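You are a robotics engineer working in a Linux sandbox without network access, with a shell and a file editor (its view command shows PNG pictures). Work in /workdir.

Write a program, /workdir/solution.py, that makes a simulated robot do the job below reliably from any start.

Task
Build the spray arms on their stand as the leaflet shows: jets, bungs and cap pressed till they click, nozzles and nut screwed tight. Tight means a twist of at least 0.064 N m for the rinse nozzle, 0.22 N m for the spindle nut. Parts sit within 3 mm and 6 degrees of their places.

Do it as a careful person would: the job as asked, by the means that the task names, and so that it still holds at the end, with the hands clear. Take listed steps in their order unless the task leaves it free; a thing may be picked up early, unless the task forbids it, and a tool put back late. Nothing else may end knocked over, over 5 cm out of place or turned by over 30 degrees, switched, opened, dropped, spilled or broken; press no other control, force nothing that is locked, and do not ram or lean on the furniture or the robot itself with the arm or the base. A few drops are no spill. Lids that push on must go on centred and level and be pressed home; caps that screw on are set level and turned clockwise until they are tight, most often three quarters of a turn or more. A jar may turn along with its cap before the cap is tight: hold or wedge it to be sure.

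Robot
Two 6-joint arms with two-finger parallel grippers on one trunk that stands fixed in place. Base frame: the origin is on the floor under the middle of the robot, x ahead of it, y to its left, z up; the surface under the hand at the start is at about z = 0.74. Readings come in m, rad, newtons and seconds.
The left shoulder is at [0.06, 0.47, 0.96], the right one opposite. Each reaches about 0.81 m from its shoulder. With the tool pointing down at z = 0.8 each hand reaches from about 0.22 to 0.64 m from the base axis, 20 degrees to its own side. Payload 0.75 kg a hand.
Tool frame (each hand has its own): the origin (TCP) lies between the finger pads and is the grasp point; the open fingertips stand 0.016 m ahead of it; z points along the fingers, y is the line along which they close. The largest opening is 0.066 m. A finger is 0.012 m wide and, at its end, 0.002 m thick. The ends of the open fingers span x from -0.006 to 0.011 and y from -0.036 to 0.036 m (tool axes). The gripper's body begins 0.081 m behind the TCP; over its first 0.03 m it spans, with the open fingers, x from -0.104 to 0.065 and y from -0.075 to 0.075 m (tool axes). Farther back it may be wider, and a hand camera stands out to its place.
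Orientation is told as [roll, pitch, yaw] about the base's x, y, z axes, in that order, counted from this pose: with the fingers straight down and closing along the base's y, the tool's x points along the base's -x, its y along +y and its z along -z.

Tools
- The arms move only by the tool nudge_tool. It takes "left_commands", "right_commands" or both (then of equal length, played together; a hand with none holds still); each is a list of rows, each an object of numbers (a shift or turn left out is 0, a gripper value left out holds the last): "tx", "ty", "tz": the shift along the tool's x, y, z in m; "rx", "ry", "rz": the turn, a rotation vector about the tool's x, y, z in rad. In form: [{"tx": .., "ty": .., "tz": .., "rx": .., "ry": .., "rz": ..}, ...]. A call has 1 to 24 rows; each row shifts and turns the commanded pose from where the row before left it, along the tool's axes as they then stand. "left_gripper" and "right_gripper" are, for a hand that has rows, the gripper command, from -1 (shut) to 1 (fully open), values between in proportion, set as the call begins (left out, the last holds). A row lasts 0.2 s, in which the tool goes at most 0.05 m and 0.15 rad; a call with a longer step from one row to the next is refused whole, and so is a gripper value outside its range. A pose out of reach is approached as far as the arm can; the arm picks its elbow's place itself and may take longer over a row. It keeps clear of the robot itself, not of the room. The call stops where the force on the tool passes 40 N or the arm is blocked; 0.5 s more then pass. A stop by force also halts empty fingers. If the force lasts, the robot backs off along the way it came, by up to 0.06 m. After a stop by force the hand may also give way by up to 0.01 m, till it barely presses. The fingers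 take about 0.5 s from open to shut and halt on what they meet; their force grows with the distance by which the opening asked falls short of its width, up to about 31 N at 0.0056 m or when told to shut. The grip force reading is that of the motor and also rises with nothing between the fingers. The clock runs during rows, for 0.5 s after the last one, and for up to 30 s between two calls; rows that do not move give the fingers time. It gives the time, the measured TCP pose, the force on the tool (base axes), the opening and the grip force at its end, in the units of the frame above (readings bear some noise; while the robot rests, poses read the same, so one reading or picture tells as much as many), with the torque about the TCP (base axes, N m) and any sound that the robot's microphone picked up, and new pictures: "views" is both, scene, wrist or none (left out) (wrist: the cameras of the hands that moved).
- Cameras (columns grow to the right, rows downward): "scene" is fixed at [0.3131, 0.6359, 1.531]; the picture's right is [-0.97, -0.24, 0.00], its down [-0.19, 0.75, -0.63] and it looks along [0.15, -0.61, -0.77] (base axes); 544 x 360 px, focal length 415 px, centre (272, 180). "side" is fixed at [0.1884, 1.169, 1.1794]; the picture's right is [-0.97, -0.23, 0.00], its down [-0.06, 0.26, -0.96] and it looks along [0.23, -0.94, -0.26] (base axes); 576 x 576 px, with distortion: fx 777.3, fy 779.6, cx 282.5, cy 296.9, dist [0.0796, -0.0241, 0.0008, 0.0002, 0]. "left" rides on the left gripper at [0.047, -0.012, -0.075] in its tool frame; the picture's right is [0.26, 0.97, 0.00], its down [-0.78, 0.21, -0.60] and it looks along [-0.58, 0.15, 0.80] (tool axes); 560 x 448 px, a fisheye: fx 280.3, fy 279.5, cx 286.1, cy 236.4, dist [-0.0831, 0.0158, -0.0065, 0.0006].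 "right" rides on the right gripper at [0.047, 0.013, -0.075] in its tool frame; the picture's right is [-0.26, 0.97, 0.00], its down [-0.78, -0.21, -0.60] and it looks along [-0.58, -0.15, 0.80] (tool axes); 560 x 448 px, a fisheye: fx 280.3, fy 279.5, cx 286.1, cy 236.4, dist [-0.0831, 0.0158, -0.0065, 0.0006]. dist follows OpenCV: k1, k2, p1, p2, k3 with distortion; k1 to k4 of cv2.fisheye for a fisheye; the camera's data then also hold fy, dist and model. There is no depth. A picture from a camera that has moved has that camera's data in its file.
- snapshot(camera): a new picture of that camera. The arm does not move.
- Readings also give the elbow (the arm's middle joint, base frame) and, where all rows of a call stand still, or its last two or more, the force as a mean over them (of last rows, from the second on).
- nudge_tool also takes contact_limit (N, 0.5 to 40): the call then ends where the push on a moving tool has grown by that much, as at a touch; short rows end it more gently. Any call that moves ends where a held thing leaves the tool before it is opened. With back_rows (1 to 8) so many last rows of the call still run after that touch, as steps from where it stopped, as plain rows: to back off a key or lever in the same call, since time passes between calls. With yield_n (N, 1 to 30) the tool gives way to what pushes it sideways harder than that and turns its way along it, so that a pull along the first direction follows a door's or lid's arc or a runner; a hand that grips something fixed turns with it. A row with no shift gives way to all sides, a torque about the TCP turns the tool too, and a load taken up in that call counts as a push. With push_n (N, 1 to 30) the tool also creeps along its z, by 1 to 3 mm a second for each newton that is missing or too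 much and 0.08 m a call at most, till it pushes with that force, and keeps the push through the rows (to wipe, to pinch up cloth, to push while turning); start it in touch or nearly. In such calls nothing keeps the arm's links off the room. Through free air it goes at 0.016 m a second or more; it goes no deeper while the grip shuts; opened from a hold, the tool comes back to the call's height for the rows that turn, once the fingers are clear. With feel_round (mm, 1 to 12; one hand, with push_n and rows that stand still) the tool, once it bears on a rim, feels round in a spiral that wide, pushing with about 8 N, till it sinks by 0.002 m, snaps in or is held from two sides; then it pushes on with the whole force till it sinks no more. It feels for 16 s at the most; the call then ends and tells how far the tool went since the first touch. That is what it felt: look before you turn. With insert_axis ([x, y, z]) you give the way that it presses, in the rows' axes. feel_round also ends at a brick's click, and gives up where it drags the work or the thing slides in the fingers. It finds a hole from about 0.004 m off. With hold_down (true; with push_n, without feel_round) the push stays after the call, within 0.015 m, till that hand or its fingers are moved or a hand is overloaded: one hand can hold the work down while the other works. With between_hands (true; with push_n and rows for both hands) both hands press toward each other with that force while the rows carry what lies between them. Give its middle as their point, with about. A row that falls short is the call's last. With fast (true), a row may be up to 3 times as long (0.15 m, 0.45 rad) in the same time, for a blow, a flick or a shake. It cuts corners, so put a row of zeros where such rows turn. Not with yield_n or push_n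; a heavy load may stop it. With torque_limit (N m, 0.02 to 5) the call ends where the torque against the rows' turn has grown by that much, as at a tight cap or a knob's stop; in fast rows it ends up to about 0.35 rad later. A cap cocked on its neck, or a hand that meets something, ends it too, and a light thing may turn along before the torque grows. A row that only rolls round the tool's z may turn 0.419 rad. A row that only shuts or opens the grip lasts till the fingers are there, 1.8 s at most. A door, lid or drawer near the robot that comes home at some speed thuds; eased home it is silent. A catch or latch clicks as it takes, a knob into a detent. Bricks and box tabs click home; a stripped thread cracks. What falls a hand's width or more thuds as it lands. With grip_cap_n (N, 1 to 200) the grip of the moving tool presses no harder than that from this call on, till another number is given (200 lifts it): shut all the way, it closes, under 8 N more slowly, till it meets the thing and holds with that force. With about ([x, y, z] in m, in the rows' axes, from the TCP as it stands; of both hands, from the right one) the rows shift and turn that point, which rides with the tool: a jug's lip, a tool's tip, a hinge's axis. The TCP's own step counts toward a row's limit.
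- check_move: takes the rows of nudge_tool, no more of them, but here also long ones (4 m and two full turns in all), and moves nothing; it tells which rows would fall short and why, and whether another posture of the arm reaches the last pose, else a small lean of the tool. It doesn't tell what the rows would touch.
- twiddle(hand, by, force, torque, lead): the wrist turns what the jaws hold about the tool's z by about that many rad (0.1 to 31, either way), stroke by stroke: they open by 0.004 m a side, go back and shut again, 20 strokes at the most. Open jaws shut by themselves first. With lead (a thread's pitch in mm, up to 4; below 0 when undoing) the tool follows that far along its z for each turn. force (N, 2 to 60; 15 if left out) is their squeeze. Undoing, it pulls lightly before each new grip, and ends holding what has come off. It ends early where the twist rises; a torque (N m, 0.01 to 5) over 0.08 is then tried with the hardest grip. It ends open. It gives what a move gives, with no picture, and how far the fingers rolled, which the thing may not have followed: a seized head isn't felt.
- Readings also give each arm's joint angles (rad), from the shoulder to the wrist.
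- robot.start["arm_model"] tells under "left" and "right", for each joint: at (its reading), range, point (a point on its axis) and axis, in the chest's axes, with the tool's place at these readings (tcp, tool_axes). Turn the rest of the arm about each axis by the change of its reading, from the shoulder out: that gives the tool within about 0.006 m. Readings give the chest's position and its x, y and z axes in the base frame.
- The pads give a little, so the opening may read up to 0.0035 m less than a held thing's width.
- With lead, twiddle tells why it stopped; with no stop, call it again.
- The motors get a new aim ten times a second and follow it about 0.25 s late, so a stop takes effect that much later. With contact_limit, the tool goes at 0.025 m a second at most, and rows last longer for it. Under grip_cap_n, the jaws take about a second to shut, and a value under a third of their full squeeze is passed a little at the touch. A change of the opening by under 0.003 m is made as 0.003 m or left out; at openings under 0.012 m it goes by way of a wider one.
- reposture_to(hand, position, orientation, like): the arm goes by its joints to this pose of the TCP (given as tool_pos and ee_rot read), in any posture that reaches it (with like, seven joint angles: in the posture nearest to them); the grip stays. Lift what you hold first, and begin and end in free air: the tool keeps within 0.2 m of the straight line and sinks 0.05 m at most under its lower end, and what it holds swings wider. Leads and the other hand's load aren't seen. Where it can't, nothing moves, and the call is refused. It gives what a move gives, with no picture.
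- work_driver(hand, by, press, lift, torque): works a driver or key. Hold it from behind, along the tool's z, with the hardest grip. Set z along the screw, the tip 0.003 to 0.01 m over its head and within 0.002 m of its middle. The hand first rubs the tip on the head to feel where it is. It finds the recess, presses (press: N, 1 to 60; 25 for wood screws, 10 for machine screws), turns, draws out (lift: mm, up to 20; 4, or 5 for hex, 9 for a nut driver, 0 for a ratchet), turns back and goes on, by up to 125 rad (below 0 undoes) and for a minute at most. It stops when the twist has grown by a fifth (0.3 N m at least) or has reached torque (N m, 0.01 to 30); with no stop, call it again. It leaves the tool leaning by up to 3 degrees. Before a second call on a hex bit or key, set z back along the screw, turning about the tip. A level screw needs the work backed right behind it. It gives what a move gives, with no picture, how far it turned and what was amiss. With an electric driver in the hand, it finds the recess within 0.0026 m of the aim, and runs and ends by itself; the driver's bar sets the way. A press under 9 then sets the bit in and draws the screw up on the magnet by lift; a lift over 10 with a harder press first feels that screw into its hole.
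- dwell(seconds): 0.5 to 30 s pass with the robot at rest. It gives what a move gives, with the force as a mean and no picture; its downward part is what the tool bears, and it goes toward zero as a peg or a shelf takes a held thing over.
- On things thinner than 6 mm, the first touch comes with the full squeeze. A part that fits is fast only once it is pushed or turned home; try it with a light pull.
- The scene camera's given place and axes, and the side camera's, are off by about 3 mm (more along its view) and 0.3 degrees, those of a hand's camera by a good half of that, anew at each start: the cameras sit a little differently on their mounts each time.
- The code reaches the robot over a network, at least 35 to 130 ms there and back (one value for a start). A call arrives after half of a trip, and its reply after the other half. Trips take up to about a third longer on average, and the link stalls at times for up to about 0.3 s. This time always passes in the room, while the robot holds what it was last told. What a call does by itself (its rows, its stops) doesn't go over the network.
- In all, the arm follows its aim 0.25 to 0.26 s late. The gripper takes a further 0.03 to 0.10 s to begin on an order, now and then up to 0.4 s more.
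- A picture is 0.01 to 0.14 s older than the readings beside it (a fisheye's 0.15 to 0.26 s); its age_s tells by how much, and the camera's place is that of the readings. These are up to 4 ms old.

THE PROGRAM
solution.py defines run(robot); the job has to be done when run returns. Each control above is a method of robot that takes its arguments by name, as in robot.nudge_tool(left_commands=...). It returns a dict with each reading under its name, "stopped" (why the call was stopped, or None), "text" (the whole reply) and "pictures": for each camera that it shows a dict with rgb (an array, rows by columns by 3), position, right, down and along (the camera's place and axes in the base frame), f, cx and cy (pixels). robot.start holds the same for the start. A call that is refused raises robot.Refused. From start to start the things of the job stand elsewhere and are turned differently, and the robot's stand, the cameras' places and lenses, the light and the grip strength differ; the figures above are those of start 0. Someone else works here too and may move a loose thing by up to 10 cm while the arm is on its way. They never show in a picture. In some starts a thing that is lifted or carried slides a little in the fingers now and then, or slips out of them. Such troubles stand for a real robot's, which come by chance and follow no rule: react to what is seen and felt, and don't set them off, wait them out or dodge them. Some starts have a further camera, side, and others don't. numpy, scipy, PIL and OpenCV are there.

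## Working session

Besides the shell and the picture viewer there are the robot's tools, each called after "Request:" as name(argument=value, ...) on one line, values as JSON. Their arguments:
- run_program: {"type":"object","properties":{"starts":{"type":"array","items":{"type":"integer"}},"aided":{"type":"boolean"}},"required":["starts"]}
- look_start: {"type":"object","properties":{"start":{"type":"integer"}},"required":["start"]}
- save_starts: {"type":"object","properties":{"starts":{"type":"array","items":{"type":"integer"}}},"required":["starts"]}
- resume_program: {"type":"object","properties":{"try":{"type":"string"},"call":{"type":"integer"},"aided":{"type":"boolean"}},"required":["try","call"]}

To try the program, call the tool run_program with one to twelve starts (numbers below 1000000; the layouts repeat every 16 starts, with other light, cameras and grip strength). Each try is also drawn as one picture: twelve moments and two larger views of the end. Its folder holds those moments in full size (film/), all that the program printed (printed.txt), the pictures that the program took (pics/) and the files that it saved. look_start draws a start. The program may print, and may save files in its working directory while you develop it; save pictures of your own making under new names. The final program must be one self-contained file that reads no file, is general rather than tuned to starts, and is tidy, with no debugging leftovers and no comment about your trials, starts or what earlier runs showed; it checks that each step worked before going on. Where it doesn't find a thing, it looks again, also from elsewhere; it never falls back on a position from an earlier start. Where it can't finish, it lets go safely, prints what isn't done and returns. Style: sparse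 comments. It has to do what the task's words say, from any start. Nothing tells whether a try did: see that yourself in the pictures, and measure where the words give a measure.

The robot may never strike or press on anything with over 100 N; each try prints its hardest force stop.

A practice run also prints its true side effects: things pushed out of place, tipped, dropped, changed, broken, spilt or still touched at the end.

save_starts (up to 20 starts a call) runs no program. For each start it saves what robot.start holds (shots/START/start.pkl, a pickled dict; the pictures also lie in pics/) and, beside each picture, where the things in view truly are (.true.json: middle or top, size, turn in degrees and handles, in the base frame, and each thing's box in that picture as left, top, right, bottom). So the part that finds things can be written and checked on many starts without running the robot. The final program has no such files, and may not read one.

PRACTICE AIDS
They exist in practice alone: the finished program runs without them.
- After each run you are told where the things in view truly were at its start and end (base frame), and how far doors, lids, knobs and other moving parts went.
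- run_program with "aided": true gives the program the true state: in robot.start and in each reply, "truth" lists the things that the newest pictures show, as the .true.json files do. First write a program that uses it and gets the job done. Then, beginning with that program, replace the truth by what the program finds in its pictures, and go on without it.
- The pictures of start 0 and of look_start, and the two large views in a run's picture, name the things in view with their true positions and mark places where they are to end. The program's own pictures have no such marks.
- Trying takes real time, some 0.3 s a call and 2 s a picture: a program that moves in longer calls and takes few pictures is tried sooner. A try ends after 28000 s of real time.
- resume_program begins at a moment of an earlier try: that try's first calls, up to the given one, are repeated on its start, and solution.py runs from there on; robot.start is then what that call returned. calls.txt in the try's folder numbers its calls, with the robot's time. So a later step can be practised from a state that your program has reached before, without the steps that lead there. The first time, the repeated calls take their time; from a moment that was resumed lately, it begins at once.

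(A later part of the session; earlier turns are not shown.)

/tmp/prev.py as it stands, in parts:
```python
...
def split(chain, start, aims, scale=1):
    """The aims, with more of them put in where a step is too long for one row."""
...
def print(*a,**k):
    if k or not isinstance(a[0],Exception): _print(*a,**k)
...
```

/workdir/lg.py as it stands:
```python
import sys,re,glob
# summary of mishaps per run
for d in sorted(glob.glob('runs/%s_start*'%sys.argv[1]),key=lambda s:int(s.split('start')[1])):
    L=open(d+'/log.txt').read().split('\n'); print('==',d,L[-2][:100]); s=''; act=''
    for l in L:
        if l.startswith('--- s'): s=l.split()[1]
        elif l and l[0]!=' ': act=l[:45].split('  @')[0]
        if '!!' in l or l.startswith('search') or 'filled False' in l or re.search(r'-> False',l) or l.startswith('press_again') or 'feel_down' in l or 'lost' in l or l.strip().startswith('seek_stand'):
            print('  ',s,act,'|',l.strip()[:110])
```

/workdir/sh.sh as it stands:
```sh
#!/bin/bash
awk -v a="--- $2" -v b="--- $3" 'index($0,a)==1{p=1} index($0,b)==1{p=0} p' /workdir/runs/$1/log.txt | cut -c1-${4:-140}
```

```bash
cd /workdir && cat > /tmp/a.py <<'E'
import glob,sys,numpy as np
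R=[dict(eval(l),start=f.split('start')[1].split('/')[0]) for f in glob.glob('runs/029_start*/trials.txt') for l in open(f)]
S=[r for r in R if r['kind']=='bung' and len(r['rec'])>2]
S.sort(key=lambda r:np.hypot(r['rec'][1][0]+.3,r['rec'][1][1]))
for r in S: print(r['start'].rjust(2),'%4d'%r['x'],'t%3d'%r['tilt'],'L' if r['last'] else ' ',int(r['ok']),' | '.join('%4.1f %4.1f %3.1f'%tuple(v) for v in r['rec'][1:3]),'z:',[round(v[2],1) for v in r['rec'][5::3]],r['sound'])
E
python3 /tmp/a.py; grep -h -A14 "> True.*w2[01]\.[0-9] " runs/029_start{0,5,13}/log.txt | grep -v "fit#\|settle" | grep -A7 "^    -> True" | cut -c1-100 | head -60
```

```text
 0  136 t 20   0 -0.4 -0.2 8.1 | -0.3 -0.2 5.6 z: [] 
 0 -136 t  0 L 1 -0.5 -0.1 6.0 | -1.2 -0.3 3.3 z: [] 
11  136 t 36 L 0 -0.1  0.1 7.5 |  0.4  0.1 4.7 z: [] 
 4 -136 t  0   1 -0.6 -0.0 6.4 | -0.7  0.2 1.3 z: [] 
 4 -136 t -1 L 1 -0.4  0.2 5.7 | -0.4  0.1 3.0 z: [] 
14 -136 t  1   0 -0.6 -0.1 7.2 |  0.4 -0.4 5.4 z: [] 
 2  136 t -2 L 0 -0.1  0.2 6.0 |  1.0  0.5 3.8 z: [3.8, 4.6, 6.1] 
12 -136 t 15   0 -0.1  0.3 6.7 | -0.1  0.3 5.0 z: [] 
13 -136 t  0   1  0.1  0.1 5.8 |  1.6  0.8 3.6 z: [] 
 4  136 t 25   1  0.0  0.3 6.4 | -0.0  0.9 2.0 z: [] 
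 7 -136 t  0   0 -0.5  0.4 6.6 |  0.1  0.6 4.5 z: [] 
 2  136 t  0   0  0.2 -0.1 6.0 |  0.5  0.3 4.2 z: [] 
12  136 t 55   0 -0.8  0.0 7.3 | -0.6 -0.0 5.2 z: [] 
 7  136 t 35 L 0  0.2 -0.3 7.8 |  0.2 -0.3 5.5 z: [6.9, 5.9, 5.5] 
 1  136 t 10 L 0  0.0  0.5 6.3 |  0.3  0.8 4.2 z: [5.5, 5.1, 5.5] 
11 -136 t 50   0 -0.1  0.5 7.0 | -0.0  0.4 5.3 z: [] 
11  136 t 31   0 -0.3 -0.6 7.4 | -0.2 -0.5 4.8 z: [] 
 4  136 t 24 L 1  0.2  0.2 7.3 |  0.4  0.2 4.6 z: [4.3, 3.2] 
 7 -136 t -1   1 -0.0 -0.6 5.8 | -0.7 -0.3 3.4 z: [] 
 2 -136 t 26 L 0  0.2 -0.4 7.1 | -0.3 -0.3 4.0 z: [6.9, 3.9, 4.1] 
 6 -136 t 10 L 1  0.3  0.3 6.1 |  0.0  0.4 3.5 z: [] 
 0 -136 t  0   0  0.2  0.4 6.4 |  0.2  0.2 4.9 z: [] 
 9  136 t  5   1  0.2  0.4 6.9 |  0.4  1.2 3.5 z: [] 
11  136 t 45 L 0  0.4 -0.0 8.5 |  0.1 -0.3 5.6 z: [5.6, 6.5, 6.4] 
12 -136 t 14 L 0  0.1 -0.6 7.3 |  0.8  0.5 4.9 z: [4.9, 4.7, 6.1] 
11  136 t 31 L 0  0.4  0.0 7.6 |  1.1  0.4 4.8 z: [4.5, 5.3, 5.1] 
14  136 t 31   0 -0.0  0.7 7.2 |  1.2 -0.3 4.3 z: [] 
12  136 t 55 L 0  0.4  0.1 6.6 |  1.2  0.6 5.1 z: [5.1, 4.2, 4.4] 
11 -136 t 50 L 0  0.4  0.3 6.8 |  1.2  0.8 5.7 z: [5.1, 4.1, 5.6] 
 4  136 t 49 L 0  0.5 -0.1 7.9 |  0.5 -0.4 5.8 z: [7.1, 4.5, 4.6] 
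 1  136 t  9 L 0  0.6  0.1 7.1 |  1.6 -0.4 5.2 z: [5.7, 4.8, 4.6] 
 9 -136 t  5 L 0  0.6 -0.1 6.6 |  0.7 -0.5 3.9 z: [5.9, 6.2, 4.9] 
11  136 t 46 L 1  0.3  0.6 7.6 |  0.6  0.2 5.5 z: [] snap
 0  136 t 24 L 1  0.5 -0.4 6.6 |  0.8 -1.0 2.6 z: [] 
 2  136 t -3 L 1  0.1  0.8 6.0 |  0.2  1.2 3.5 z: [] 
12 -136 t 15 L 0  0.6  0.3 6.9 | -0.2  0.6 4.1 z: [5.1, 7.0, 4.9] 
11 -136 t 50   0 -0.8  0.8 6.4 | -0.7  0.9 4.7 z: [] 
 7  136 t 35 L 1  0.4  0.6 7.7 |  0.4  0.3 5.2 z: [3.4] 
11  136 t 46 L 0  0.6  0.2 8.1 |  1.0  0.1 5.7 z: [5.5, 6.0, 5.8] 
12 -136 t 12 L 1  0.4  0.7 6.5 |  0.3  1.2 4.4 z: [] snap
 6  136 t 50 L 0  0.5  0.6 6.6 |  1.2  0.4 3.9 z: [5.4, 4.1, 6.4] 
14 -136 t  0   0 -1.2 -0.4 6.7 |  0.4 -0.3 4.7 z: [] 
13  136 t 20 L 0  0.5 -0.5 7.8 |  1.0  0.5 5.2 z: [5.3, 4.1, 5.3] 
 9  136 t  5 L 0  0.2  0.9 7.2 |  0.6  1.2 4.0 z: [5.5, 5.6, 6.1] 
 4  136 t 25   1  0.7 -0.0 6.3 | -0.2  0.9 1.9 z: [] 
11 -136 t 50 L 0  0.7  0.3 6.2 |  0.6  1.2 3.9 z: [4.6, 5.3, 5.1] 
 5  136 t-25 L 0  0.7  0.2 7.0 |  0.9  0.3 4.4 z: [3.7, 4.8, 5.3] 
14 -136 t  1 L 1  0.7 -0.1 7.1 |  0.4 -0.7 3.5 z: [] 
12  136 t 55 L 0  0.6 -0.5 6.8 |  1.8 -0.4 5.3 z: [5.3, 5.2, 5.8] 
13 -136 t  0   0  0.7  0.2 6.2 |  0.5  0.4 3.8 z: [] 
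12 -136 t 15   0  0.5  0.7 6.3 |  0.9  0.9 4.4 z: [] 
 2 -136 t 26 L 0  0.7  0.4 7.5 |  0.6  0.4 6.0 z: [5.5, 5.5, 5.9] 
13 -136 t  0 L 1  0.4  0.8 6.2 |  0.4  0.8 4.3 z: [3.3] 
 5 -136 t  0 L 1  0.7 -0.5 6.2 |  0.4 -1.3 3.5 z: [] 
 1  136 t 12 L 1  0.8  0.4 6.7 |  0.5  0.8 4.4 z: [] 
 1 -136 t 25 L 1  0.8  0.2 6.9 |  2.5  0.6 3.3 z: [] 
 7 -136 t -2 L 1  0.8  0.5 6.0 |  0.6  0.7 3.5 z: [] 
 7  136 t 34   0  0.6 -0.8 7.4 |  0.5 -0.2 5.4 z: [] 
 6  136 t 50 L 1  0.5  1.0 7.2 | -0.1  0.6 4.7 z: [3.1] 
12  136 t 57 L 1  0.9  0.3 7.5 |  1.1  0.1 4.9 z: [] 
 4  136 t 50 L 1  1.0 -0.0 6.9 |  1.4  0.9 4.8 z: [] 
13  136 t 19 L 0  0.8  0.7 8.6 |  0.9  0.6 6.5 z: [5.7, 5.3, 5.0] 
 9  136 t  5 L 1  1.0  0.4 6.5 |  1.1  0.8 3.3 z: [] 
14  136 t 30 L 0  1.0 -0.4 8.0 |  1.5 -0.2 5.8 z: [6.3, 4.1, 7.1] 
 9 -136 t  5 L 1  0.7  1.0 7.7 | -0.2 -0.0 4.7 z: [] snap
11  136 t 31   0  1.0  0.6 7.2 |  0.6  0.7 5.4 z: [] 
14  136 t 31 L 1  0.6 -1.1 7.8 |  0.6 -0.5 4.5 z: [] 
11  136 t 33 L 0  1.1 -0.4 8.0 |  1.0 -0.3 5.6 z: [] 
11 -136 t 52 L 1  0.9  0.9 6.7 |  1.0  1.7 3.3 z: [] 
 9 -136 t  5 L 0  1.0  0.8 6.8 |  1.1 -0.3 4.4 z: [4.4, 5.2, 4.1] 
 9 -136 t  5   0  1.3  0.1 6.6 |  1.4  0.2 3.6 z: [] 
 2 -136 t 25   0  1.2  0.4 7.7 |  0.8  0.2 4.9 z: [] 
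 5  136 t-26 L 1  1.2  0.5 6.9 |  1.8  0.1 4.1 z: [3.9, 5.4, 3.6] 
 1 -136 t 25   0  0.6  1.5 7.2 |  0.7 -0.5 4.4 z: [] 
 2 -136 t 26 L 1  1.4  0.4 7.7 |  1.3  0.7 5.8 z: [] 
 6 -136 t 11   0  1.4  0.8 6.5 |  1.6  1.1 4.2 z: [] 
14  136 t 30   0  1.2 -1.2 8.0 |  0.7 -1.2 4.7 z: [] 
 5 -136 t  0   1  1.6  0.1 6.4 |  1.5 -0.6 3.3 z: [] 
 0  136 t 20 L 0  1.7 -0.1 7.8 |  2.5  0.8 5.4 z: [5.5, 5.3, 5.0] 
11  136 t 32 L 0 -0.6 -2.0 8.4 |  0.5 -2.8 5.9 z: [4.8, 5.4, 5.4] 
 2  136 t  0   0 -1.2  1.9 6.5 |  1.1  0.9 4.0 z: [] 
13  136 t 19 L 1  1.6  0.7 8.0 |  1.7  1.4 4.9 z: [] snap
12  136 t 55   0 -2.3 -0.7 7.2 | -1.1 -0.7 6.5 z: [] 
 1 -136 t 25   0 -0.2 -2.2 7.3 |  1.5  1.5 4.5 z: [] 
 6 -136 t 11   0  1.8  0.7 6.5 |  2.1  1.6 3.9 z: [] 
 4 -136 t -1   0 -1.2  2.2 6.0 | -0.8  1.4 4.0 z: [] 
14  136 t 30 L 0  1.9  1.2 7.6 |  3.2  1.1 6.3 z: [5.3, 5.6, 4.4] 
 2 -136 t 25   0 -2.3 -1.6 7.3 | -0.4 -1.6 7.1 z: [] 
 7  136 t 35   0  2.1 -0.9 7.3 |  2.7 -1.2 5.6 z: [] 
 6  136 t 50   0  1.7  1.8 7.0 |  1.6  2.0 5.4 z: [] 
 0 -136 t  0   0  2.2  1.0 6.9 |  2.2  1.4 5.5 z: [] 
 4  136 t 50 L 0 -0.2 -2.8 7.0 |  1.9 -3.4 5.0 z: [5.5, 4.4, 4.2] 
 9 -136 t  5   0  2.5  1.0 7.7 |  4.2  1.3 7.6 z: [] 
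 1  136 t 10   0  2.7  0.4 6.9 |  4.6  0.8 6.1 z: [] 
 0  136 t 20   0 -0.1  3.1 7.5 |  0.2  2.0 5.5 z: [] 
13  136 t 19   0  2.9  1.5 7.3 |  4.7  1.1 6.9 z: [] 
 5 -136 t  0   0  3.4 -0.4 6.6 |  4.2 -0.8 5.4 z: [] 
 5  136 t-25   0  3.5  0.2 7.2 |  4.8  0.4 6.6 z: [] 
 6  136 t 50   0  3.4  1.2 7.3 |  4.7  1.1 7.1 z: [] 
 1  136 t 10   0  3.5 -1.8 7.5 |  5.8 -0.8 6.6 z: [] 
13  136 t 19   0  3.0  2.6 7.6 |  4.8  2.5 7.0 z: [] 
 9  136 t  5   0  4.5  1.7 7.2 |  5.5  2.5 4.7 z: [] 
 5  136 t-25   0  5.5 -0.2 7.2 |  7.0 -0.1 6.7 z: [] 
 4  136 t  7 L 0 -58.4 -0.3 4.0 | -62.8 -0.1 -6.1 z: [] 
    -> True [-0.5 -1.2  3.3] [363,134,811 y-129 t0] w20.5 g27 F[-4.  3.  8.]
  heard snap stopped None @98
  lead [ 0.4 -0.3 -5.9] w20.5 g27 F[ 1. -3. 12.]
  lead [ 0.1 -0.1  0.6] w20.5 g27 F[-1.  1.  6.]
  grip 30.0 w30.4 g0 F[-0. -0.  0.]
  examine L goal bung x-136 z10  @101 253s
    => filled True done True proud 0.0 [([371.0, 135.0, 793.0], 3, 157.0)]
--- s006 call 102 t 255 cpu 34
--
    -> True [ 1.2 -0.4  2.6] [316,-131,812 y-39 t24] w20.1 g27 F[-1. -1. 10.]
  heard snap stopped None @147
  lead [-0.6  0.8 -6.5] w20.1 g27 F[ 3. -9. 16.]
  lead [0.1 0.2 0.5] w20.1 g27 F[-0. -0.  1.]
  grip 29.6 w29.6 g0 F[-2.  4.  3.]
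  examine L goal bung x136 z10  @150 348s
    => filled True done True proud 0.0 [([323.0, -131.0, 793.0], 2, 56.0)]
--- s007 call 151 t 350 cpu 38
--
    -> True [-0.8 -0.   3.3] [289,26,813 y16 t0] w20.4 g27 F[-2.  3.  8.]
  insert L goal bung x-136 z10 [286,27,781 y-4 t0] False  @72 206s
    lead [ 0.1 -1.1 -6.5] w20.4 g27 F[-2.  4.  4.]
    sunk [-0.  -0.9  6.2]
    worked [0.37, -1.34, 3.45]
    -> True [-1.  -1.   3.4] [289,26,813 y16 t0] w20.4 g27 F[-4.  4.  6.]
  heard snap stopped None @77
  lead [ 0.4  0.6 -6.3] w20.4 g27 F[ 0. -3. 13.]
  lead [ 0.  -0.   0.1] w20.4 g26 F[-0.  1.  5.]
  grip 29.9 w30.5 g0 F[ 2. -1.  1.]
  examine L goal bung x-136 z10  @80 218s
    => filled True done True proud 0.0 [([288.0, 26.0, 793.0], 3, 131.0)]
--- s006 call 81 t 220 cpu 34
--
    -> True [0.6 0.6 3.6] [553,15,809 y-244 t-26] w20.7 g27 F[ 2. -2.  7.]
  heard snap stopped None @133
  lead [-0.4  1.2 -6.7] w20.7 g26 F[ 6. -6. 13.]
  lead [0.  0.  0.1] w20.7 g26 F[ 1. -0.  3.]
  grip 30.2 w30.5 g0 F[-0.  0.  4.]
  examine L goal bung x136 z10  @136 328s
    => filled True done True proud 0.0 [([557.0, 6.0, 793.0], 3, -20.0)]
--- s007 call 138 t 335 cpu 38
--
    -> True [1.7 2.1 3.6] [340,135,812 y-128 t0] w20.1 g28 F[-2.  2.  7.]
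  insert L goal bung x-136 z10 [341,138,782 y-99 t0] False  @137 322s
    lead [ 0.9  0.1 -5.2] w20.1 g28 F[-2.  4.  2.]
    sunk [0.  1.1 6.2]
    worked [0.47, 0.4, 3.81]
    -> False [-0.8  0.  19.6] [339,136,829 y-128 t0] w20.1 g29 F[ 2. -3. -2.]
  insert L goal bung x-136 z10 [341,138,781 y-98 t0] False  @142 330s
    lead [ 0.7  0.1 -5.2] w20.1 g28 F[-4.  5.  4.]
--
    -> True [-0.5 -0.4  3.3] [339,136,812 y-127 t0] w20.1 g28 F[-3.  4.  8.]
  lead [ 0.6 -0.3 -3.2] w20.1 g28 F[ 0. -1. 16.]
  heard snap stopped None @150
  lead [-0.8  0.2 -3.4] w20.1 g29 F[ 2. -3. 17.]
  lead [-0.5 -0.1  1.1] w20.1 g28 F[-2.  1.  5.]
  grip 29.6 w29.5 g0 F[ 1. -0. -0.]
  examine L goal bung x-136 z10  @153 347s
    => filled True done True proud 0.0 [([340.0, 143.0, 793.0], 3, 2.0)]
--
    -> True [2.9 0.9 0.5] [301,-131,809 y-106 t19] w20.5 g28 F[-0. -0.  2.]
```

```bash
cd /workdir && cat > bt.py <<'E'
import glob,re,sys,numpy as np
rows={}
for run in sys.argv[1:]:
  for f in glob.glob('runs/%s_start*/log.txt'%run):
    g=None
    for l in open(f):
        s=l.strip()
        if s.startswith('examine'): g=s.split()[3:5]; x=None
        if 'behold' in s and s.startswith('fit#'): x=np.array(s[s.index('[')+1:s.index(']')].split(),float)
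        if s.startswith('=> filled True done True') and g[0] in('jet','bung'):
            t=eval(s[s.index('['):]); X=int(g[1][1:])
            if t: rows.setdefault((g[0],abs(X)),[]).append((t[0][1],x[4]*np.sign(X),x[3],t[0][0][2],x[2]))
for k,v in sorted(rows.items()):
    v=np.array(v); print(k,len(v),'true tilt',np.bincount(v[:,0].astype(int)),'lean out %.0f+-%.0f  side %.0f+-%.0f'%(v[:,1].mean(),v[:,1].std(),v[:,2].mean(),v[:,2].std()),'z',np.unique(v[:,3],return_counts=True))
    if k[0]=='bung': print(sorted(map(tuple,v[:,:3].round().tolist())))
E
python3 bt.py 028 029
```

```text
('bung', 136) 44 true tilt [ 5 14  8 10  5  1  0  1] lean out -7+-24  side -2+-10 z (array([792., 793., 794.]), array([ 3, 37,  4]))
[(0.0, -4.0, -4.0), (0.0, -4.0, 0.0), (0.0, -0.0, -9.0), (0.0, -0.0, -1.0), (0.0, 7.0, 0.0), (1.0, -22.0, 3.0), (1.0, -18.0, -1.0), (1.0, -14.0, 0.0), (1.0, -13.0, -5.0), (1.0, -2.0, 1.0), (1.0, -1.0, -6.0), (1.0, -1.0, 7.0), (1.0, 0.0, 13.0), (1.0, 2.0, -3.0), (1.0, 2.0, 4.0), (1.0, 3.0, 10.0), (1.0, 5.0, 10.0), (1.0, 6.0, 9.0), (1.0, 12.0, -6.0), (2.0, -25.0, 0.0), (2.0, -18.0, -1.0), (2.0, -13.0, 8.0), (2.0, -12.0, -3.0), (2.0, -11.0, -3.0), (2.0, -7.0, -5.0), (2.0, -3.0, -18.0), (2.0, 10.0, 22.0), (3.0, -29.0, -8.0), (3.0, -29.0, -5.0), (3.0, -29.0, -4.0), (3.0, -28.0, -11.0), (3.0, -27.0, 1.0), (3.0, -25.0, 4.0), (3.0, -22.0, -14.0), (3.0, -17.0, -1.0), (3.0, -14.0, -3.0), (3.0, 14.0, -22.0), (4.0, -36.0, -5.0), (4.0, -36.0, 6.0), (4.0, -29.0, 0.0), (4.0, -18.0, -2.0), (4.0, 23.0, -26.0), (5.0, 10.0, -35.0), (7.0, 117.0, 12.0)]
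('jet', 40) 44 true tilt [44] lean out 0+-4  side 0+-3 z (array([793., 794.]), array([43,  1]))
('jet', 72) 42 true tilt [42] lean out 0+-4  side -1+-5 z (array([793.]), array([42]))
('jet', 104) 43 true tilt [43] lean out 1+-5  side -0+-3 z (array([793.]), array([43]))
```

```bash
cd /workdir && cat > /tmp/a.py <<'E'
import glob,re,sys,numpy as np
for f in glob.glob('runs/02[89]_start*/log.txt'):
    L=[l.strip() for l in open(f)]
    for i,s in enumerate(L):
        if s.startswith('examine') and 'bung' in s:
            r=[x for x in L[i:i+14] if x.startswith('=>')][0]; t=eval(r[r.index('['):])
            k=max(j for j in range(i) if L[j].startswith('-> True') or L[j].startswith('press_again') or L[j].startswith('search'))
            seq=' '.join('SNAP' if 'snap' in x else x[x.index('[')+1:x.index(']')].split()[2]+'/'+x[x.rindex('[')+1:-1].split()[2] for x in L[k+1:i] if x.startswith('lead') or 'snap' in x)
            print(t[0][1] if t else '-',f[5:16],L[k][3:52],seq,r[10:32])
E
python3 /tmp/a.py | sort -n
```

```text
0 028_start7/ True [0.4 1.5 0.8] [455,-179,808 y87 t1] w20.4 g2 SNAP -4.9/14. 1.8/3. True done True proud 0
0 028_start8/ ss_again goal bung x136 z10  @289 737s -3.6/5. SNAP -8.5/15. 0.3/4. True done True proud 0
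0 029_start14 ss_again goal bung x136 z10  @184 423s -7.6/3. SNAP -3.6/16. 1.3/5. True done True proud 0
0 029_start2/ True [ 0.8 -1.   3.5] [353,175,814 y-73 t-3] w20. -3.7/10. SNAP -3./17. -0.3/5. True done True proud 0
0 029_start7/ ss_again goal bung x136 z10  @198 423s -3.8/6. SNAP -4.7/14. 0.2/4. True done True proud 0
1 028_start0/ True [-0.8  0.8  1.7] [446,110,814 y-167 t4] w20. SNAP -5.3/17. 0.4/6. True done True proud 0
1 028_start10 True [-0.   0.5 -1.1] [469,141,807 y19 t0] w20.4  0.1/4. True done True proud 0
1 028_start12 True [1.2 1.6 4.2] [368,-140,812 y-89 t39] w20.5  -3.4/10. SNAP -4.4/13. 3.1/-1. True done True proud 0
1 028_start3/ True [ 0.6 -1.1 -0. ] [522,-36,807 y-12 t45] w20. 0.7/10. SNAP -4.5/15. 4.1/-2. True done True proud 0
1 028_start3/ True [-0.1 -1.9  0.3] [256,-13,809 y-97 t2] w20.5 -0.5/12. -0.4/14. SNAP -3.4/16. 2.5/-1. True done True proud 0
1 028_start4/ True [ 0.  -0.3  2. ] [253,-75,811 y1 t0] w20.4 g SNAP -5.9/16. 0.4/1. True done True proud 0
1 028_start5/ True [-0.1 -0.5  2.3] [538,9,809 y-82 t52] w20.4  -0.6/10. SNAP -5./13. 3./-1. True done True proud 0
1 029_start1/ True [ 0.  -1.5  0.3] [473,165,807 y-115 t12] w20 -0./12. SNAP -3.9/16. 0.4/1. True done True proud 0
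1 029_start12 ss_again goal bung x136 z10  @267 572s -3.7/8. -3.2/19. -1.8/23. -0.3/28. -0.3/31. SNAP -3.5/31. 3./5. True done True proud 0
1 029_start2/ True [-0.6 -1.5  1. ] [335,-92,810 y-113 t26] w20 SNAP -3.1/7. 2.2/-0. True done True proud 0
1 029_start4/ True [0.1 0.4 3. ] [252,-72,814 y11 t-1] w20.4 g2 SNAP -7.5/15. 1.6/0. True done True proud 0
1 029_start4/ True [0.7 2.3 0.7] [519,-29,807 y-259 t50] w20.4  -0.2/13. SNAP -2.5/16. 2.1/2. True done True proud 0
1 029_start6/ True [-0.1 -1.6  3.1] [388,-96,811 y-9 t50] w20.5 SNAP -6.6/17. 0.1/3. True done True proud 0
1 029_start9/ True [ 0.6 -1.9 -0.6] [315,-72,805 y-13 t5] w20.7 0./-0. True done True proud 0
2 028_start15 True [-1.  -1.9  4.3] [438,69,807 y-216 t-46] w20 -5.4/13. SNAP -4./16. -0.1/3. True done True proud 0
2 028_start2/ True [ 0.3 -2.4  1.1] [374,165,811 y-101 t1] w20. SNAP -4.3/11. -0.1/4. True done True proud 0
2 028_start2/ True [-1.2 -0.9 -0.1] [362,-103,808 y-43 t28] w20 0.1/13. SNAP -3.3/14. 1.5/2. True done True proud 0
2 028_start5/ True [-0.6 -1.8  2.4] [271,11,813 y-43 t0] w20.4  SNAP -6.1/16. 0.1/6. True done True proud 0
2 028_start7/ True [0.6 2.  4. ] [470,87,811 y-144 t0] w20.6 g2 SNAP -7.2/18. 0./7. True done True proud 0
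2 028_start8/ True [ 0.1 -2.   2.4] [271,12,811 y-127 t46] w20. -4.1/16. -0.2/23. -0.4/28. SNAP -0.2/34. 0.5/4. True done True proud 0
2 029_start0/ True [ 1.2 -0.4  2.6] [316,-131,812 y-39 t24] w20 SNAP -6.5/16. 0.5/1. True done True proud 0
2 029_start7/ True [-0.1  0.9  3.5] [350,127,813 y-125 t-2] w20 -2.9/14. SNAP -3.9/17. 0.5/4. True done True proud 0
3 028_start12 True [-0.6  1.1 -1.7] [394,129,798 y-197 t-56] w2 0.1/4. True done True proud 0
3 028_start4/ True [ 0.5 -1.7  2. ] [517,-23,811 y-40 t26] w20. SNAP -6.2/15. 1.6/3. True done True proud 0
3 029_start0/ True [-0.5 -1.2  3.3] [363,134,811 y-129 t0] w20. SNAP -5.9/12. 0.6/6. True done True proud 0
3 029_start1/ True [-1.4 -2.2  3.3] [419,-102,811 y-61 t25] w20 SNAP -6.5/15. 0.8/4. True done True proud 0
3 029_start11 True [ 0.7  0.6 -1.2] [327,-160,806 y-49 t46] w20 0.5/2. True done True proud 0
3 029_start12 True [-0.4  1.1 -1.7] [416,131,807 y31 t12] w20.5 0.1/5. True done True proud 0
3 029_start13 True [-0.5 -0.4  3.3] [339,136,812 y-127 t0] w20. -3.2/16. SNAP -3.4/17. 1.1/5. True done True proud 0
3 029_start5/ True [-1.  -1.   3.4] [289,26,813 y16 t0] w20.4 g SNAP -6.3/13. 0.1/5. True done True proud 0
3 029_start5/ True [0.6 0.6 3.6] [553,15,809 y-244 t-26] w20.7  SNAP -6.7/13. 0.1/3. True done True proud 0
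3 029_start9/ True [ 1.  -0.9  3.3] [531,93,812 y-33 t5] w20.7  SNAP -6.9/16. -0.1/1. True done True proud 0
4 028_start10 True [ 1.2 -0.8  1.5] [419,-129,810 y-49 t37] w20 -1.1/11. SNAP -3.8/14. 2.4/2. True done True proud 0
4 028_start15 True [ 0.7 -1.9  2.4] [423,-217,804 y-67 t-40] w2 SNAP -4.9/16. 0.2/3. True done True proud 0
4 029_start11 True [-0.1  2.   3.3] [330,110,811 y-178 t52] w20 SNAP -6.2/13. 0.7/6. True done True proud 0
4 029_start14 True [-0.3 -0.7  3.5] [273,21,811 y20 t1] w20.6 g SNAP -6.1/13. 0.1/-0. True done True proud 0
4 029_start6/ True [-0.3  0.3  3.5] [392,175,812 y-128 t10] w20 SNAP -5.9/12. 0.4/5. True done True proud 0
5 028_start0/ True [1.1 2.  3.2] [323,-134,812 y-47 t22] w20.5  SNAP -7.7/14. 2.2/3. True done True proud 0
5 029_start7/ True [ 0.6 -0.7  3.4] [322,-137,811 y-45 t35] w20 -5.2/15. -0.2/23. 0.1/26. -0.3/30. -0.1/36. 0.4/5. True done False proud 
6 029_start14 True [ 1.8 -2.5  1. ] [536,-27,808 y-59 t31] w20. -0.8/11. -2.2/14. -0.2/21. -0.1/24. -0.4/32. 3.3/0. True done False proud 
7 029_start13 True [2.9 0.9 0.5] [301,-131,809 y-106 t19] w20.5 0.1/-1. True done True proud 0
10 028_start8/ True [-0.2  1.8  0.5] [530,80,802 y-258 t-47] w20 0.2/10. -0.3/17. -0.3/21. -0.8/25. -1.7/29. 3.2/2. True done False proud 
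11 029_start12 True [0.3 1.3 1.9] [363,-132,808 y-39 t57] w20.5  -1.7/11. -0.4/15. -0.7/21. -0.7/26. -1.9/28. 3.4/2. True done False proud 
11 029_start12 ss_again goal bung x136 z10  @252 544s -5.3/6. -3.3/16. -0.2/19. -1.3/23. -0.2/28. -0.7/34. 1.4/4. True done False proud 
180 029_start4/ rch   @206 474s  False done False proud
180 029_start4/ ss_again goal bung x136 z10  @181 403s -2.2/8. -23.6/11. -0.1/15. -0.1/21. -0.3/25. -0.2/32. 5.6/3. False done False proud
```

```bash
cd /workdir && python3 lg.py 029 | grep -v "insert\|-> False \[.*\] \[\|feel_down" | awk '/^==/{n=0} n++<22' | cut -c1-150
```

```text
== runs/029_start0 END [] 786.3
   s012 pick L jet(445,225,750 t90 h19 tr1) 62 | -> False [453,230,796 y-161 t40] cost 2.9
== runs/029_start1 END [] 824.0
== runs/029_start2 END ['jet', 'jet'] 2276.8
   s009 place L goal jet x-72 z10 | !! Trouble the left arm fell short: stopped in row 8 (left hand): the held thing left the tool; the commanded 
   s014 place L goal jet x72 z10 | seek_stand []  @318 726s
   s014 place L goal jet x72 z10 | !! Trouble the left arm fell short: stopped in row 9 (left hand): the arm was blocked; the commanded pose is n
   s015 inspect jet(309,113,757 t27 h-102 tr0) | -> [jet(409,199,751 t90 h-4 tr2)] lost
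   s019 pick L jet(424,392,747 t90 h-47 tr1) 73 | !! Trouble the left hand rests on something
   s020 pick L jet(424,392,747 t90 h-47 tr1) 72 | -> False [430,397,791 y43 t-20] cost 6.5
   s022 place L goal jet x72 z10 | !! Trouble the left hand rests on something
   s024 place L goal jet x72 z10 | !! Trouble the left hand rests on something
   s026 place L goal jet x72 z10 | !! Trouble the left hand rests on something
   s028 place L goal jet x72 z10 | !! Trouble the left hand rests on something
   s030 place L goal jet x72 z10 | !! Trouble the left hand rests on something
   s032 place L goal jet x72 z10 | !! Trouble the left hand rests on something
   s034 place L goal jet x72 z10 | !! Trouble the left hand rests on something
   s036 place L goal jet x72 z10 | !! Trouble the left hand rests on something
   s038 place L goal jet x72 z10 | !! Trouble the left hand rests on something
   s040 place L goal jet x72 z10 | !! Trouble the left hand rests on something
   s042 place L goal jet x72 z10 | !! Trouble the left hand rests on something
   s044 place L goal jet x72 z10 | !! Trouble the left hand rests on something
   s046 place L goal jet x72 z10 | !! Trouble the left hand rests on something
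   s048 place L goal jet x72 z10 | !! Trouble the left hand rests on something
   s050 place L goal jet x72 z10 | !! Trouble the left hand rests on something
== runs/029_start4 END [] 1380.8
   s006 place L goal bung x136 z10 | !! Trouble the left arm fell short: stopped in row 3 (left hand): the force on the tool passed its limit at 40
   s007 press_again goal bung x136 z10 | press_again goal bung x136 z10  @151 355s
   s007 press_again goal bung x136 z10 | !! Trouble the right arm fell short: stopped in row 3 (right hand): the force on the tool passed its limit at
   s008 press_again goal bung x136 z10 | press_again goal bung x136 z10  @167 382s
   s008 press_again goal bung x136 z10 | !! Trouble the right arm fell short: stopped in row 3 (right hand): the force on the tool passed its limit at
   s009 press_again goal bung x136 z10 | press_again goal bung x136 z10  @181 403s
   s009 press_again goal bung x136 z10 | => filled False done False proud 0.0 [([509.0, -17.0, 800.0], 180, -48.0)]
   s010 pick R bung(513,-17,800 t21 h10 tr2) 65 | -> False [509,-21,849 y-109 t-15] cost 0.5
   s011 inspect bung(513,-17,800 t21 h10 tr0) | -> [jet(417,136,755 t0 h-0 tr1)] lost
   s012 search  | search   @206 474s
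   s012 examine R goal bung x136 z10 | => filled False done False proud 0.0 [([509.0, -17.0, 800.0], 180, -48.0)]
   s013 inspect bung(655,524,752 t90 h100 tr0) | -> [bung(514,-16,793 t2 h11 tr2)] lost
   s014 place R goal bung x136 z10 | !! Trouble the bung can't be brought to its place in this grip
   s018 set_down R [bung(424,-428,755 t90 h90 tr0)]   | !! Trouble the right hand rests on something
   s027 place L goal jet x40 z10 | !! Trouble the left arm fell short: stopped in row 3 (left hand): the force on the tool passed its limit at 43
   s028 press_again goal jet x40 z10 | press_again goal jet x40 z10  @512 1220s
== runs/029_start5 END [] 728.3
== runs/029_start6 END [] 979.6
   s007 inspect jet(606,-636,745 t90 h143 tr0) | !! Trouble the right arm fell short: stopped in row 17 (right hand): the arm was blocked (hand on som
   s008 inspect jet(606,-636,745 t90 h143 tr0) | -> [jet(482,400,747 t90 h172 tr1)] lost
   s013 pick L jet(482,400,747 t90 h172 tr1) 73 | !! Trouble the left hand rests on something
   s014 pick L jet(482,400,747 t90 h172 tr1) 72 | !! Trouble the left hand rests on something
   s018 search  | search   @329 753s
   s018 examine R goal jet x104 z10 | => filled False done False proud 0.0 []
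== runs/029_start7 END [] 819.0
   s002 haul  | !! Trouble the right arm fell short: out of reach
   s003 pick R ring(437,-272,753 t0 h0 tr1) 4 | !! Trouble the fingers missed the ring
   s009 press_again goal bung x136 z10 | press_again goal bung x136 z10  @198 423s
== runs/029_start9 END ['jet'] 3114.5
   s011 pick L jet(476,282,751 t90 h-136 tr1) 63 | !! Trouble the left hand rests on something
   s015 pick L jet(482,384,747 t90 h-76 tr1) 61 | !! Trouble the left hand rests on something
   s016 pick L jet(482,384,747 t90 h-76 tr1) 50 | !! Trouble the left hand rests on something
   s017 pick L jet(482,384,747 t90 h-76 tr1) 23 | !! Trouble the left hand rests on something
   s018 pick L jet(482,384,747 t90 h-76 tr1) 12 | !! Trouble the left hand rests on something
   s019 pick L jet(482,384,747 t90 h-76 tr1) 61 | !! Trouble the left arm fell short: stopped in row 1 (left hand): the force on the tool passed its l
   s019 recover  | !! Trouble the jet is not in the fingers as it should be
   s019 recover  | !! Trouble the jet is not in the fingers as it should be
   s019 recover  | !! Trouble the jet is not in the fingers as it should be
   s020 recover  | !! Trouble the jet is not in the fingers as it should be
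   s020 recover  | !! Trouble the jet is not in the fingers as it should be
   s020 recover  | !! Trouble the jet is not in the fingers as it should be
   s020 recover  | !! Trouble the jet is not in the fingers as it should be
   s021 recover  | !! Trouble the jet is not in the fingers as it should be
   s021 recover  | !! Trouble the jet is not in the fingers as it should be
   s021 recover  | !! Trouble the jet is not in the fingers as it should be
   s021 recover  | !! Trouble the jet is not in the fingers as it should be
   s022 recover  | !! Trouble the jet is not in the fingers as it should be
   s022 recover  | !! Trouble the jet is not in the fingers as it should be
   s022 recover  | !! Trouble the jet is not in the fingers as it should be
   s022 recover  | !! Trouble the jet is not in the fingers as it should be
== runs/029_start11 END [] 1263.5
   s002 haul  | !! Trouble the right arm fell short: out of reach
   s003 pick R ring(432,-266,754 t0 h-0 tr1) 4 | !! Trouble the fingers missed the ring
   s007 place L goal bung x136 z10 | !! Trouble the bung would not go on
   s015 place L goal jet x104 z10 | !! Trouble the left hand rests on something
== runs/029_start12 END [] 1056.7
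   s008 press_again goal bung x136 z10 | press_again goal bung x136 z10  @252 544s
   s009 press_again goal bung x136 z10 | press_again goal bung x136 z10  @267 572s
== runs/029_start13 END [] 864.7
   s002 haul  | seek_stand []  @57 146s
   s002 haul  | !! Trouble the right arm fell short: out of reach
   s003 pick R ring(440,-270,754 t0 h-0 tr1) 4 | !! Trouble the ring is not in the fingers as it should be
== runs/029_start14 END [] 817.2
   s007 press_again goal bung x136 z10 | press_again goal bung x136 z10  @184 423s
```

```bash
cd /workdir && ./sh.sh 029_start13 s002 s004 150 | head -70; ./sh.sh 029_start7 s002 s004 150 | grep -v "lead" | head -40
```

```text
--- s002 call 25 t 86 cpu 24
haul   @25 86s
  best_haul  [L,R] -1.45  @25 86s
    -> [R,[426,-68,807 y-263 t0],[258,4,807 y83 t0]]
  fit#1 fit_stand 0.87 456 [-0.2 -0.  -0.3 -0.9 -1.   0.  -0.   0.2  0.4] 
  settle [-0.6  0.3 -0.2]
  grip 0.0 w11.8 g33 F[-4. -6.  3.]
  pull R [-168.   72.    0.] [   0.    0. -239.]  @28 109s
    lead [-3.8  0.9  0.3] w11.8 g33 F[17.  4. -8.]
    lead [-8.1  3.8  0.2] w11.8 g33 F[14.  0. -4.]
    lead [-7.3  3.   0. ] w11.8 g33 F[15. -1. -4.]
    lead [-7.   4.2  0.1] w11.8 g33 F[17.  3. -6.]
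    lead [-8.4  4.4  0.1] w11.8 g33 F[15. -3. -3.]
    lead [-4.8  2.2  0. ] w11.8 g33 F[17. -1. -5.]
    lead [-5.8  2.9 -0.1] w11.8 g33 F[ 15.  -1. -13.]
    lead [-8.7  4.8  0.3] w11.8 g33 F[15. -3.  0.]
    lead [-4.9  2.2 -0. ] w11.8 g33 F[13. -5. -4.]
    lead [-6.5  3.6  0.1] w11.8 g33 F[18. -1. -2.]
    lead [-2.4  1.   0.1] w11.8 g33 F[15. -1. -1.]
    lead [-5.2  2.8  0. ] w11.8 g33 F[12. -7.  4.]
    lead [-5.7  2.7  0.1] w11.8 g33 F[15.  1. -8.]
    lead [-6.3  2.5  0.3] w11.8 g33 F[12. -6. -6.]
    lead [-3.3  2.   0. ] w11.8 g33 F[18. -2. -0.]
    lead [-1.8  0.7 -0.2] w11.8 g33 F[19. -1. -2.]
    lead [-3.8  1.7 -0. ] w11.8 g33 F[15. -3. -2.]
    lead [-7.5  3.6  0.3] w11.8 g33 F[ 12.  -1. -10.]
    lead [-4.   1.7 -0.1] w11.8 g33 F[14. -4. -5.]
    lead [-7.8  3.7  0.3] w11.8 g33 F[13. -5.  2.]
    lead [-4.4  2.2  0.3] w11.8 g33 F[16. -2. -0.]
    lead [-6.5  2.5  0. ] w11.8 g33 F[15. -2.  1.]
    lead [-4.   1.6  0.1] w11.8 g32 F[14. -2. -5.]
    lead [-4.8  2.  -0.1] w11.8 g33 F[16. -2. -2.]
  grip 30.0 w29.8 g0 F[ 1.  1. -1.]
  fit#2 fit_stand 0.90 512 [ 0.   0.1 -0.1 -1.9  2.5  0.1  1.6 -0.2 -1.3] 
  best_haul  [L,R] -1.45  @56 143s
    -> [R,[293,-6,807 y83 t0],[257,6,807 y82 t0]]
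  fit#3 fit_stand 0.09 45 [-1.4  4.1 -1.6  9.   5.  12.1  3.9  1.9 -9.5] 
  fit#4 fit_stand 0.29 84 [  1.   -2.1  -2.2 -11.    1.   -4.8 -48.3 -30.4  36.4] 
  seek_stand []  @57 146s
    -> stand(333,-64,743 t0 h-96 tr1)
  fit#5 fit_stand 0.82 431 [-0.1  0.3 -0.3 -2.  -1.7  0.3  0.3  0.1  0.5] 
  settle [-0.5 -0.7 -0.5]
  grip 0.0 w11.8 g33 F[-2. -5.  2.]
  pull R [-36.  12.   0.] [  0.   0. -24.]  @61 157s
    lead [-4.3  1.7  0.5] w11.8 g33 F[ 13.  -1. -10.]
    text right hand out of reach, approached as far as the arm can: row 2 (row 2: the arm would meet the robot's body; short by 0.003 m and 0.0 rad)
    !! Trouble the right arm fell short: out of reach
  grip 30.0 w31.3 g4 F[ 8. -1. -5.]
  fit#6 fit_stand 0.89 556 [ 0.3  0.1  0.8 -1.5  2.6 -0.2  2.3 -4.2  4.4] 
  best_haul  [L,R] -1.45  @66 166s
    -> [L,[326,29,775 y-7 t15],[338,101,775 y-7 t15]]
  fit#7 fit_stand 0.89 245 [ 0.1  0.5 -0.7 -0.4 -3.7 -0.9  0.5 -0.1  3.4] 
  settle [-1.2 -0.2 -0.5]
  grip 0.0 w11.8 g33 F[-3.  5.  2.]
  pull L [12. 72.  0.] [ 0.  -0.  -9.6]  @70 178s
    lead [ 1.9 13.3  0.1] w11.8 g33 F[ -3. -12.  -2.]
    lead [-0.1 11.1 -0.1] w12.1 g33 F[  1. -17.  -6.]
    lead [ 0.5 10.1  0.3] w12.1 g33 F[  2. -19.  -5.]
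    lead [0.2 8.7 0.2] w12.1 g33 F[ -0. -16.  -5.]
    lead [1.2 9.8 0.1] w12.1 g33 F[ -2. -16.  -5.]
    lead [ 3.2  7.4 -0.1] w11.8 g33 F[ -3. -16.  -4.]
    lead [ 1.1  2.1 -0. ] w11.8 g33 F[ -4. -15.  -5.]
    lead [0.3 0.8 0.4] w11.8 g33 F[ -4. -15.  -4.]
    lead [ 0.8  2.  -0.3] w11.8 g33 F[ -4. -14.  -4.]
  grip 30.0 w29.8 g0 F[ 0. -3. -1.]
  fit#8 fit_stand 0.86 487 [ 0.1  0.  -0.5  0.7 -1.4  0.1  0.5 -1.1  0.3] 
  best_haul  [L,R] -1.45  @83 196s
    -> None
  -> stand(322,5,743 t0 h-98 tr1) strain 0.2
--- s003 call 83 t 196 cpu 30
--- s002 call 26 t 88 cpu 25
haul   @26 88s
  best_haul  [L,R] -1.49  @26 88s
    -> [R,[382,-33,807 y-265 t0],[250,15,807 y85 t0]]
  fit#1 fit_stand 0.86 450 [ 0.1  0.  -0.5 -5.5 -3.6 -0.8  0.  -0.1  1.7] 
  settle [-1.1 -2.3  0.1] [ 0.9 -0.1  0.4]
  grip 0.0 w12.0 g31 F[-5. -7.  3.]
  pull R [-132.   48.    0.] [   0.     0.  -158.7]  @30 113s
  grip 30.0 w29.8 g0 F[ 2.  3. -0.]
  fit#2 fit_stand 0.90 511 [-0.   0.1 -0.2 -3.3  0.8  0.2  0.8  0.2 -4.2] 
  best_haul  [L,R] -1.49  @58 148s
    -> [R,[306,-6,807 y87 t0],[246,6,807 y85 t0]]
  fit#3 fit_stand 0.87 458 [-0.1  0.1 -1.3 -6.5 -3.3 -0.2  0.1  0.1  1. ] 
  settle [ 0.6  0.1 -0.1]
  grip 0.0 w12.0 g31 F[-2. -5.  3.]
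  pull R [-60.  12.   0.] [  0.    0.  -26.5]  @61 154s
    text right hand out of reach, approached as far as the arm can: row 3 (row 3: the arm would meet the robot's body; short by 0.003 m and 0.0 rad)
    !! Trouble the right arm fell short: out of reach
  grip 30.0 w31.8 g6 F[14.  1. -2.]
  fit#4 fit_stand 0.88 494 [ 0.3  0.  -1.2 -5.4 -2.1  0.1  0.9 -4.5 -7. ] 
  best_haul  [L,R] -1.49  @72 170s
    -> None
  -> stand(339,-5,743 t0 h-95 tr1) strain 0.4
--- s003 call 72 t 170 cpu 27
pick R ring(437,-272,753 t0 h0 tr1) 4  @72 170s
  fit#5 pick 0.95 69 [ -0.8   0.8  -1.3  16.9 -12.8  -0. ] 
  settle [ 24.6 -36.3  -0. ] [ 20.5 -33.4   0.6] [ 15.3 -30.3  -1.9] [ 13.7 -26.    0.1]
  grip 22.0 w21.8 g0 F[-2. -1.  1.]
  !! Trouble the fingers missed the ring
recover   @78 186s
  grip 31.3 w30.8 g0 F[-0.  0. -1.]
```

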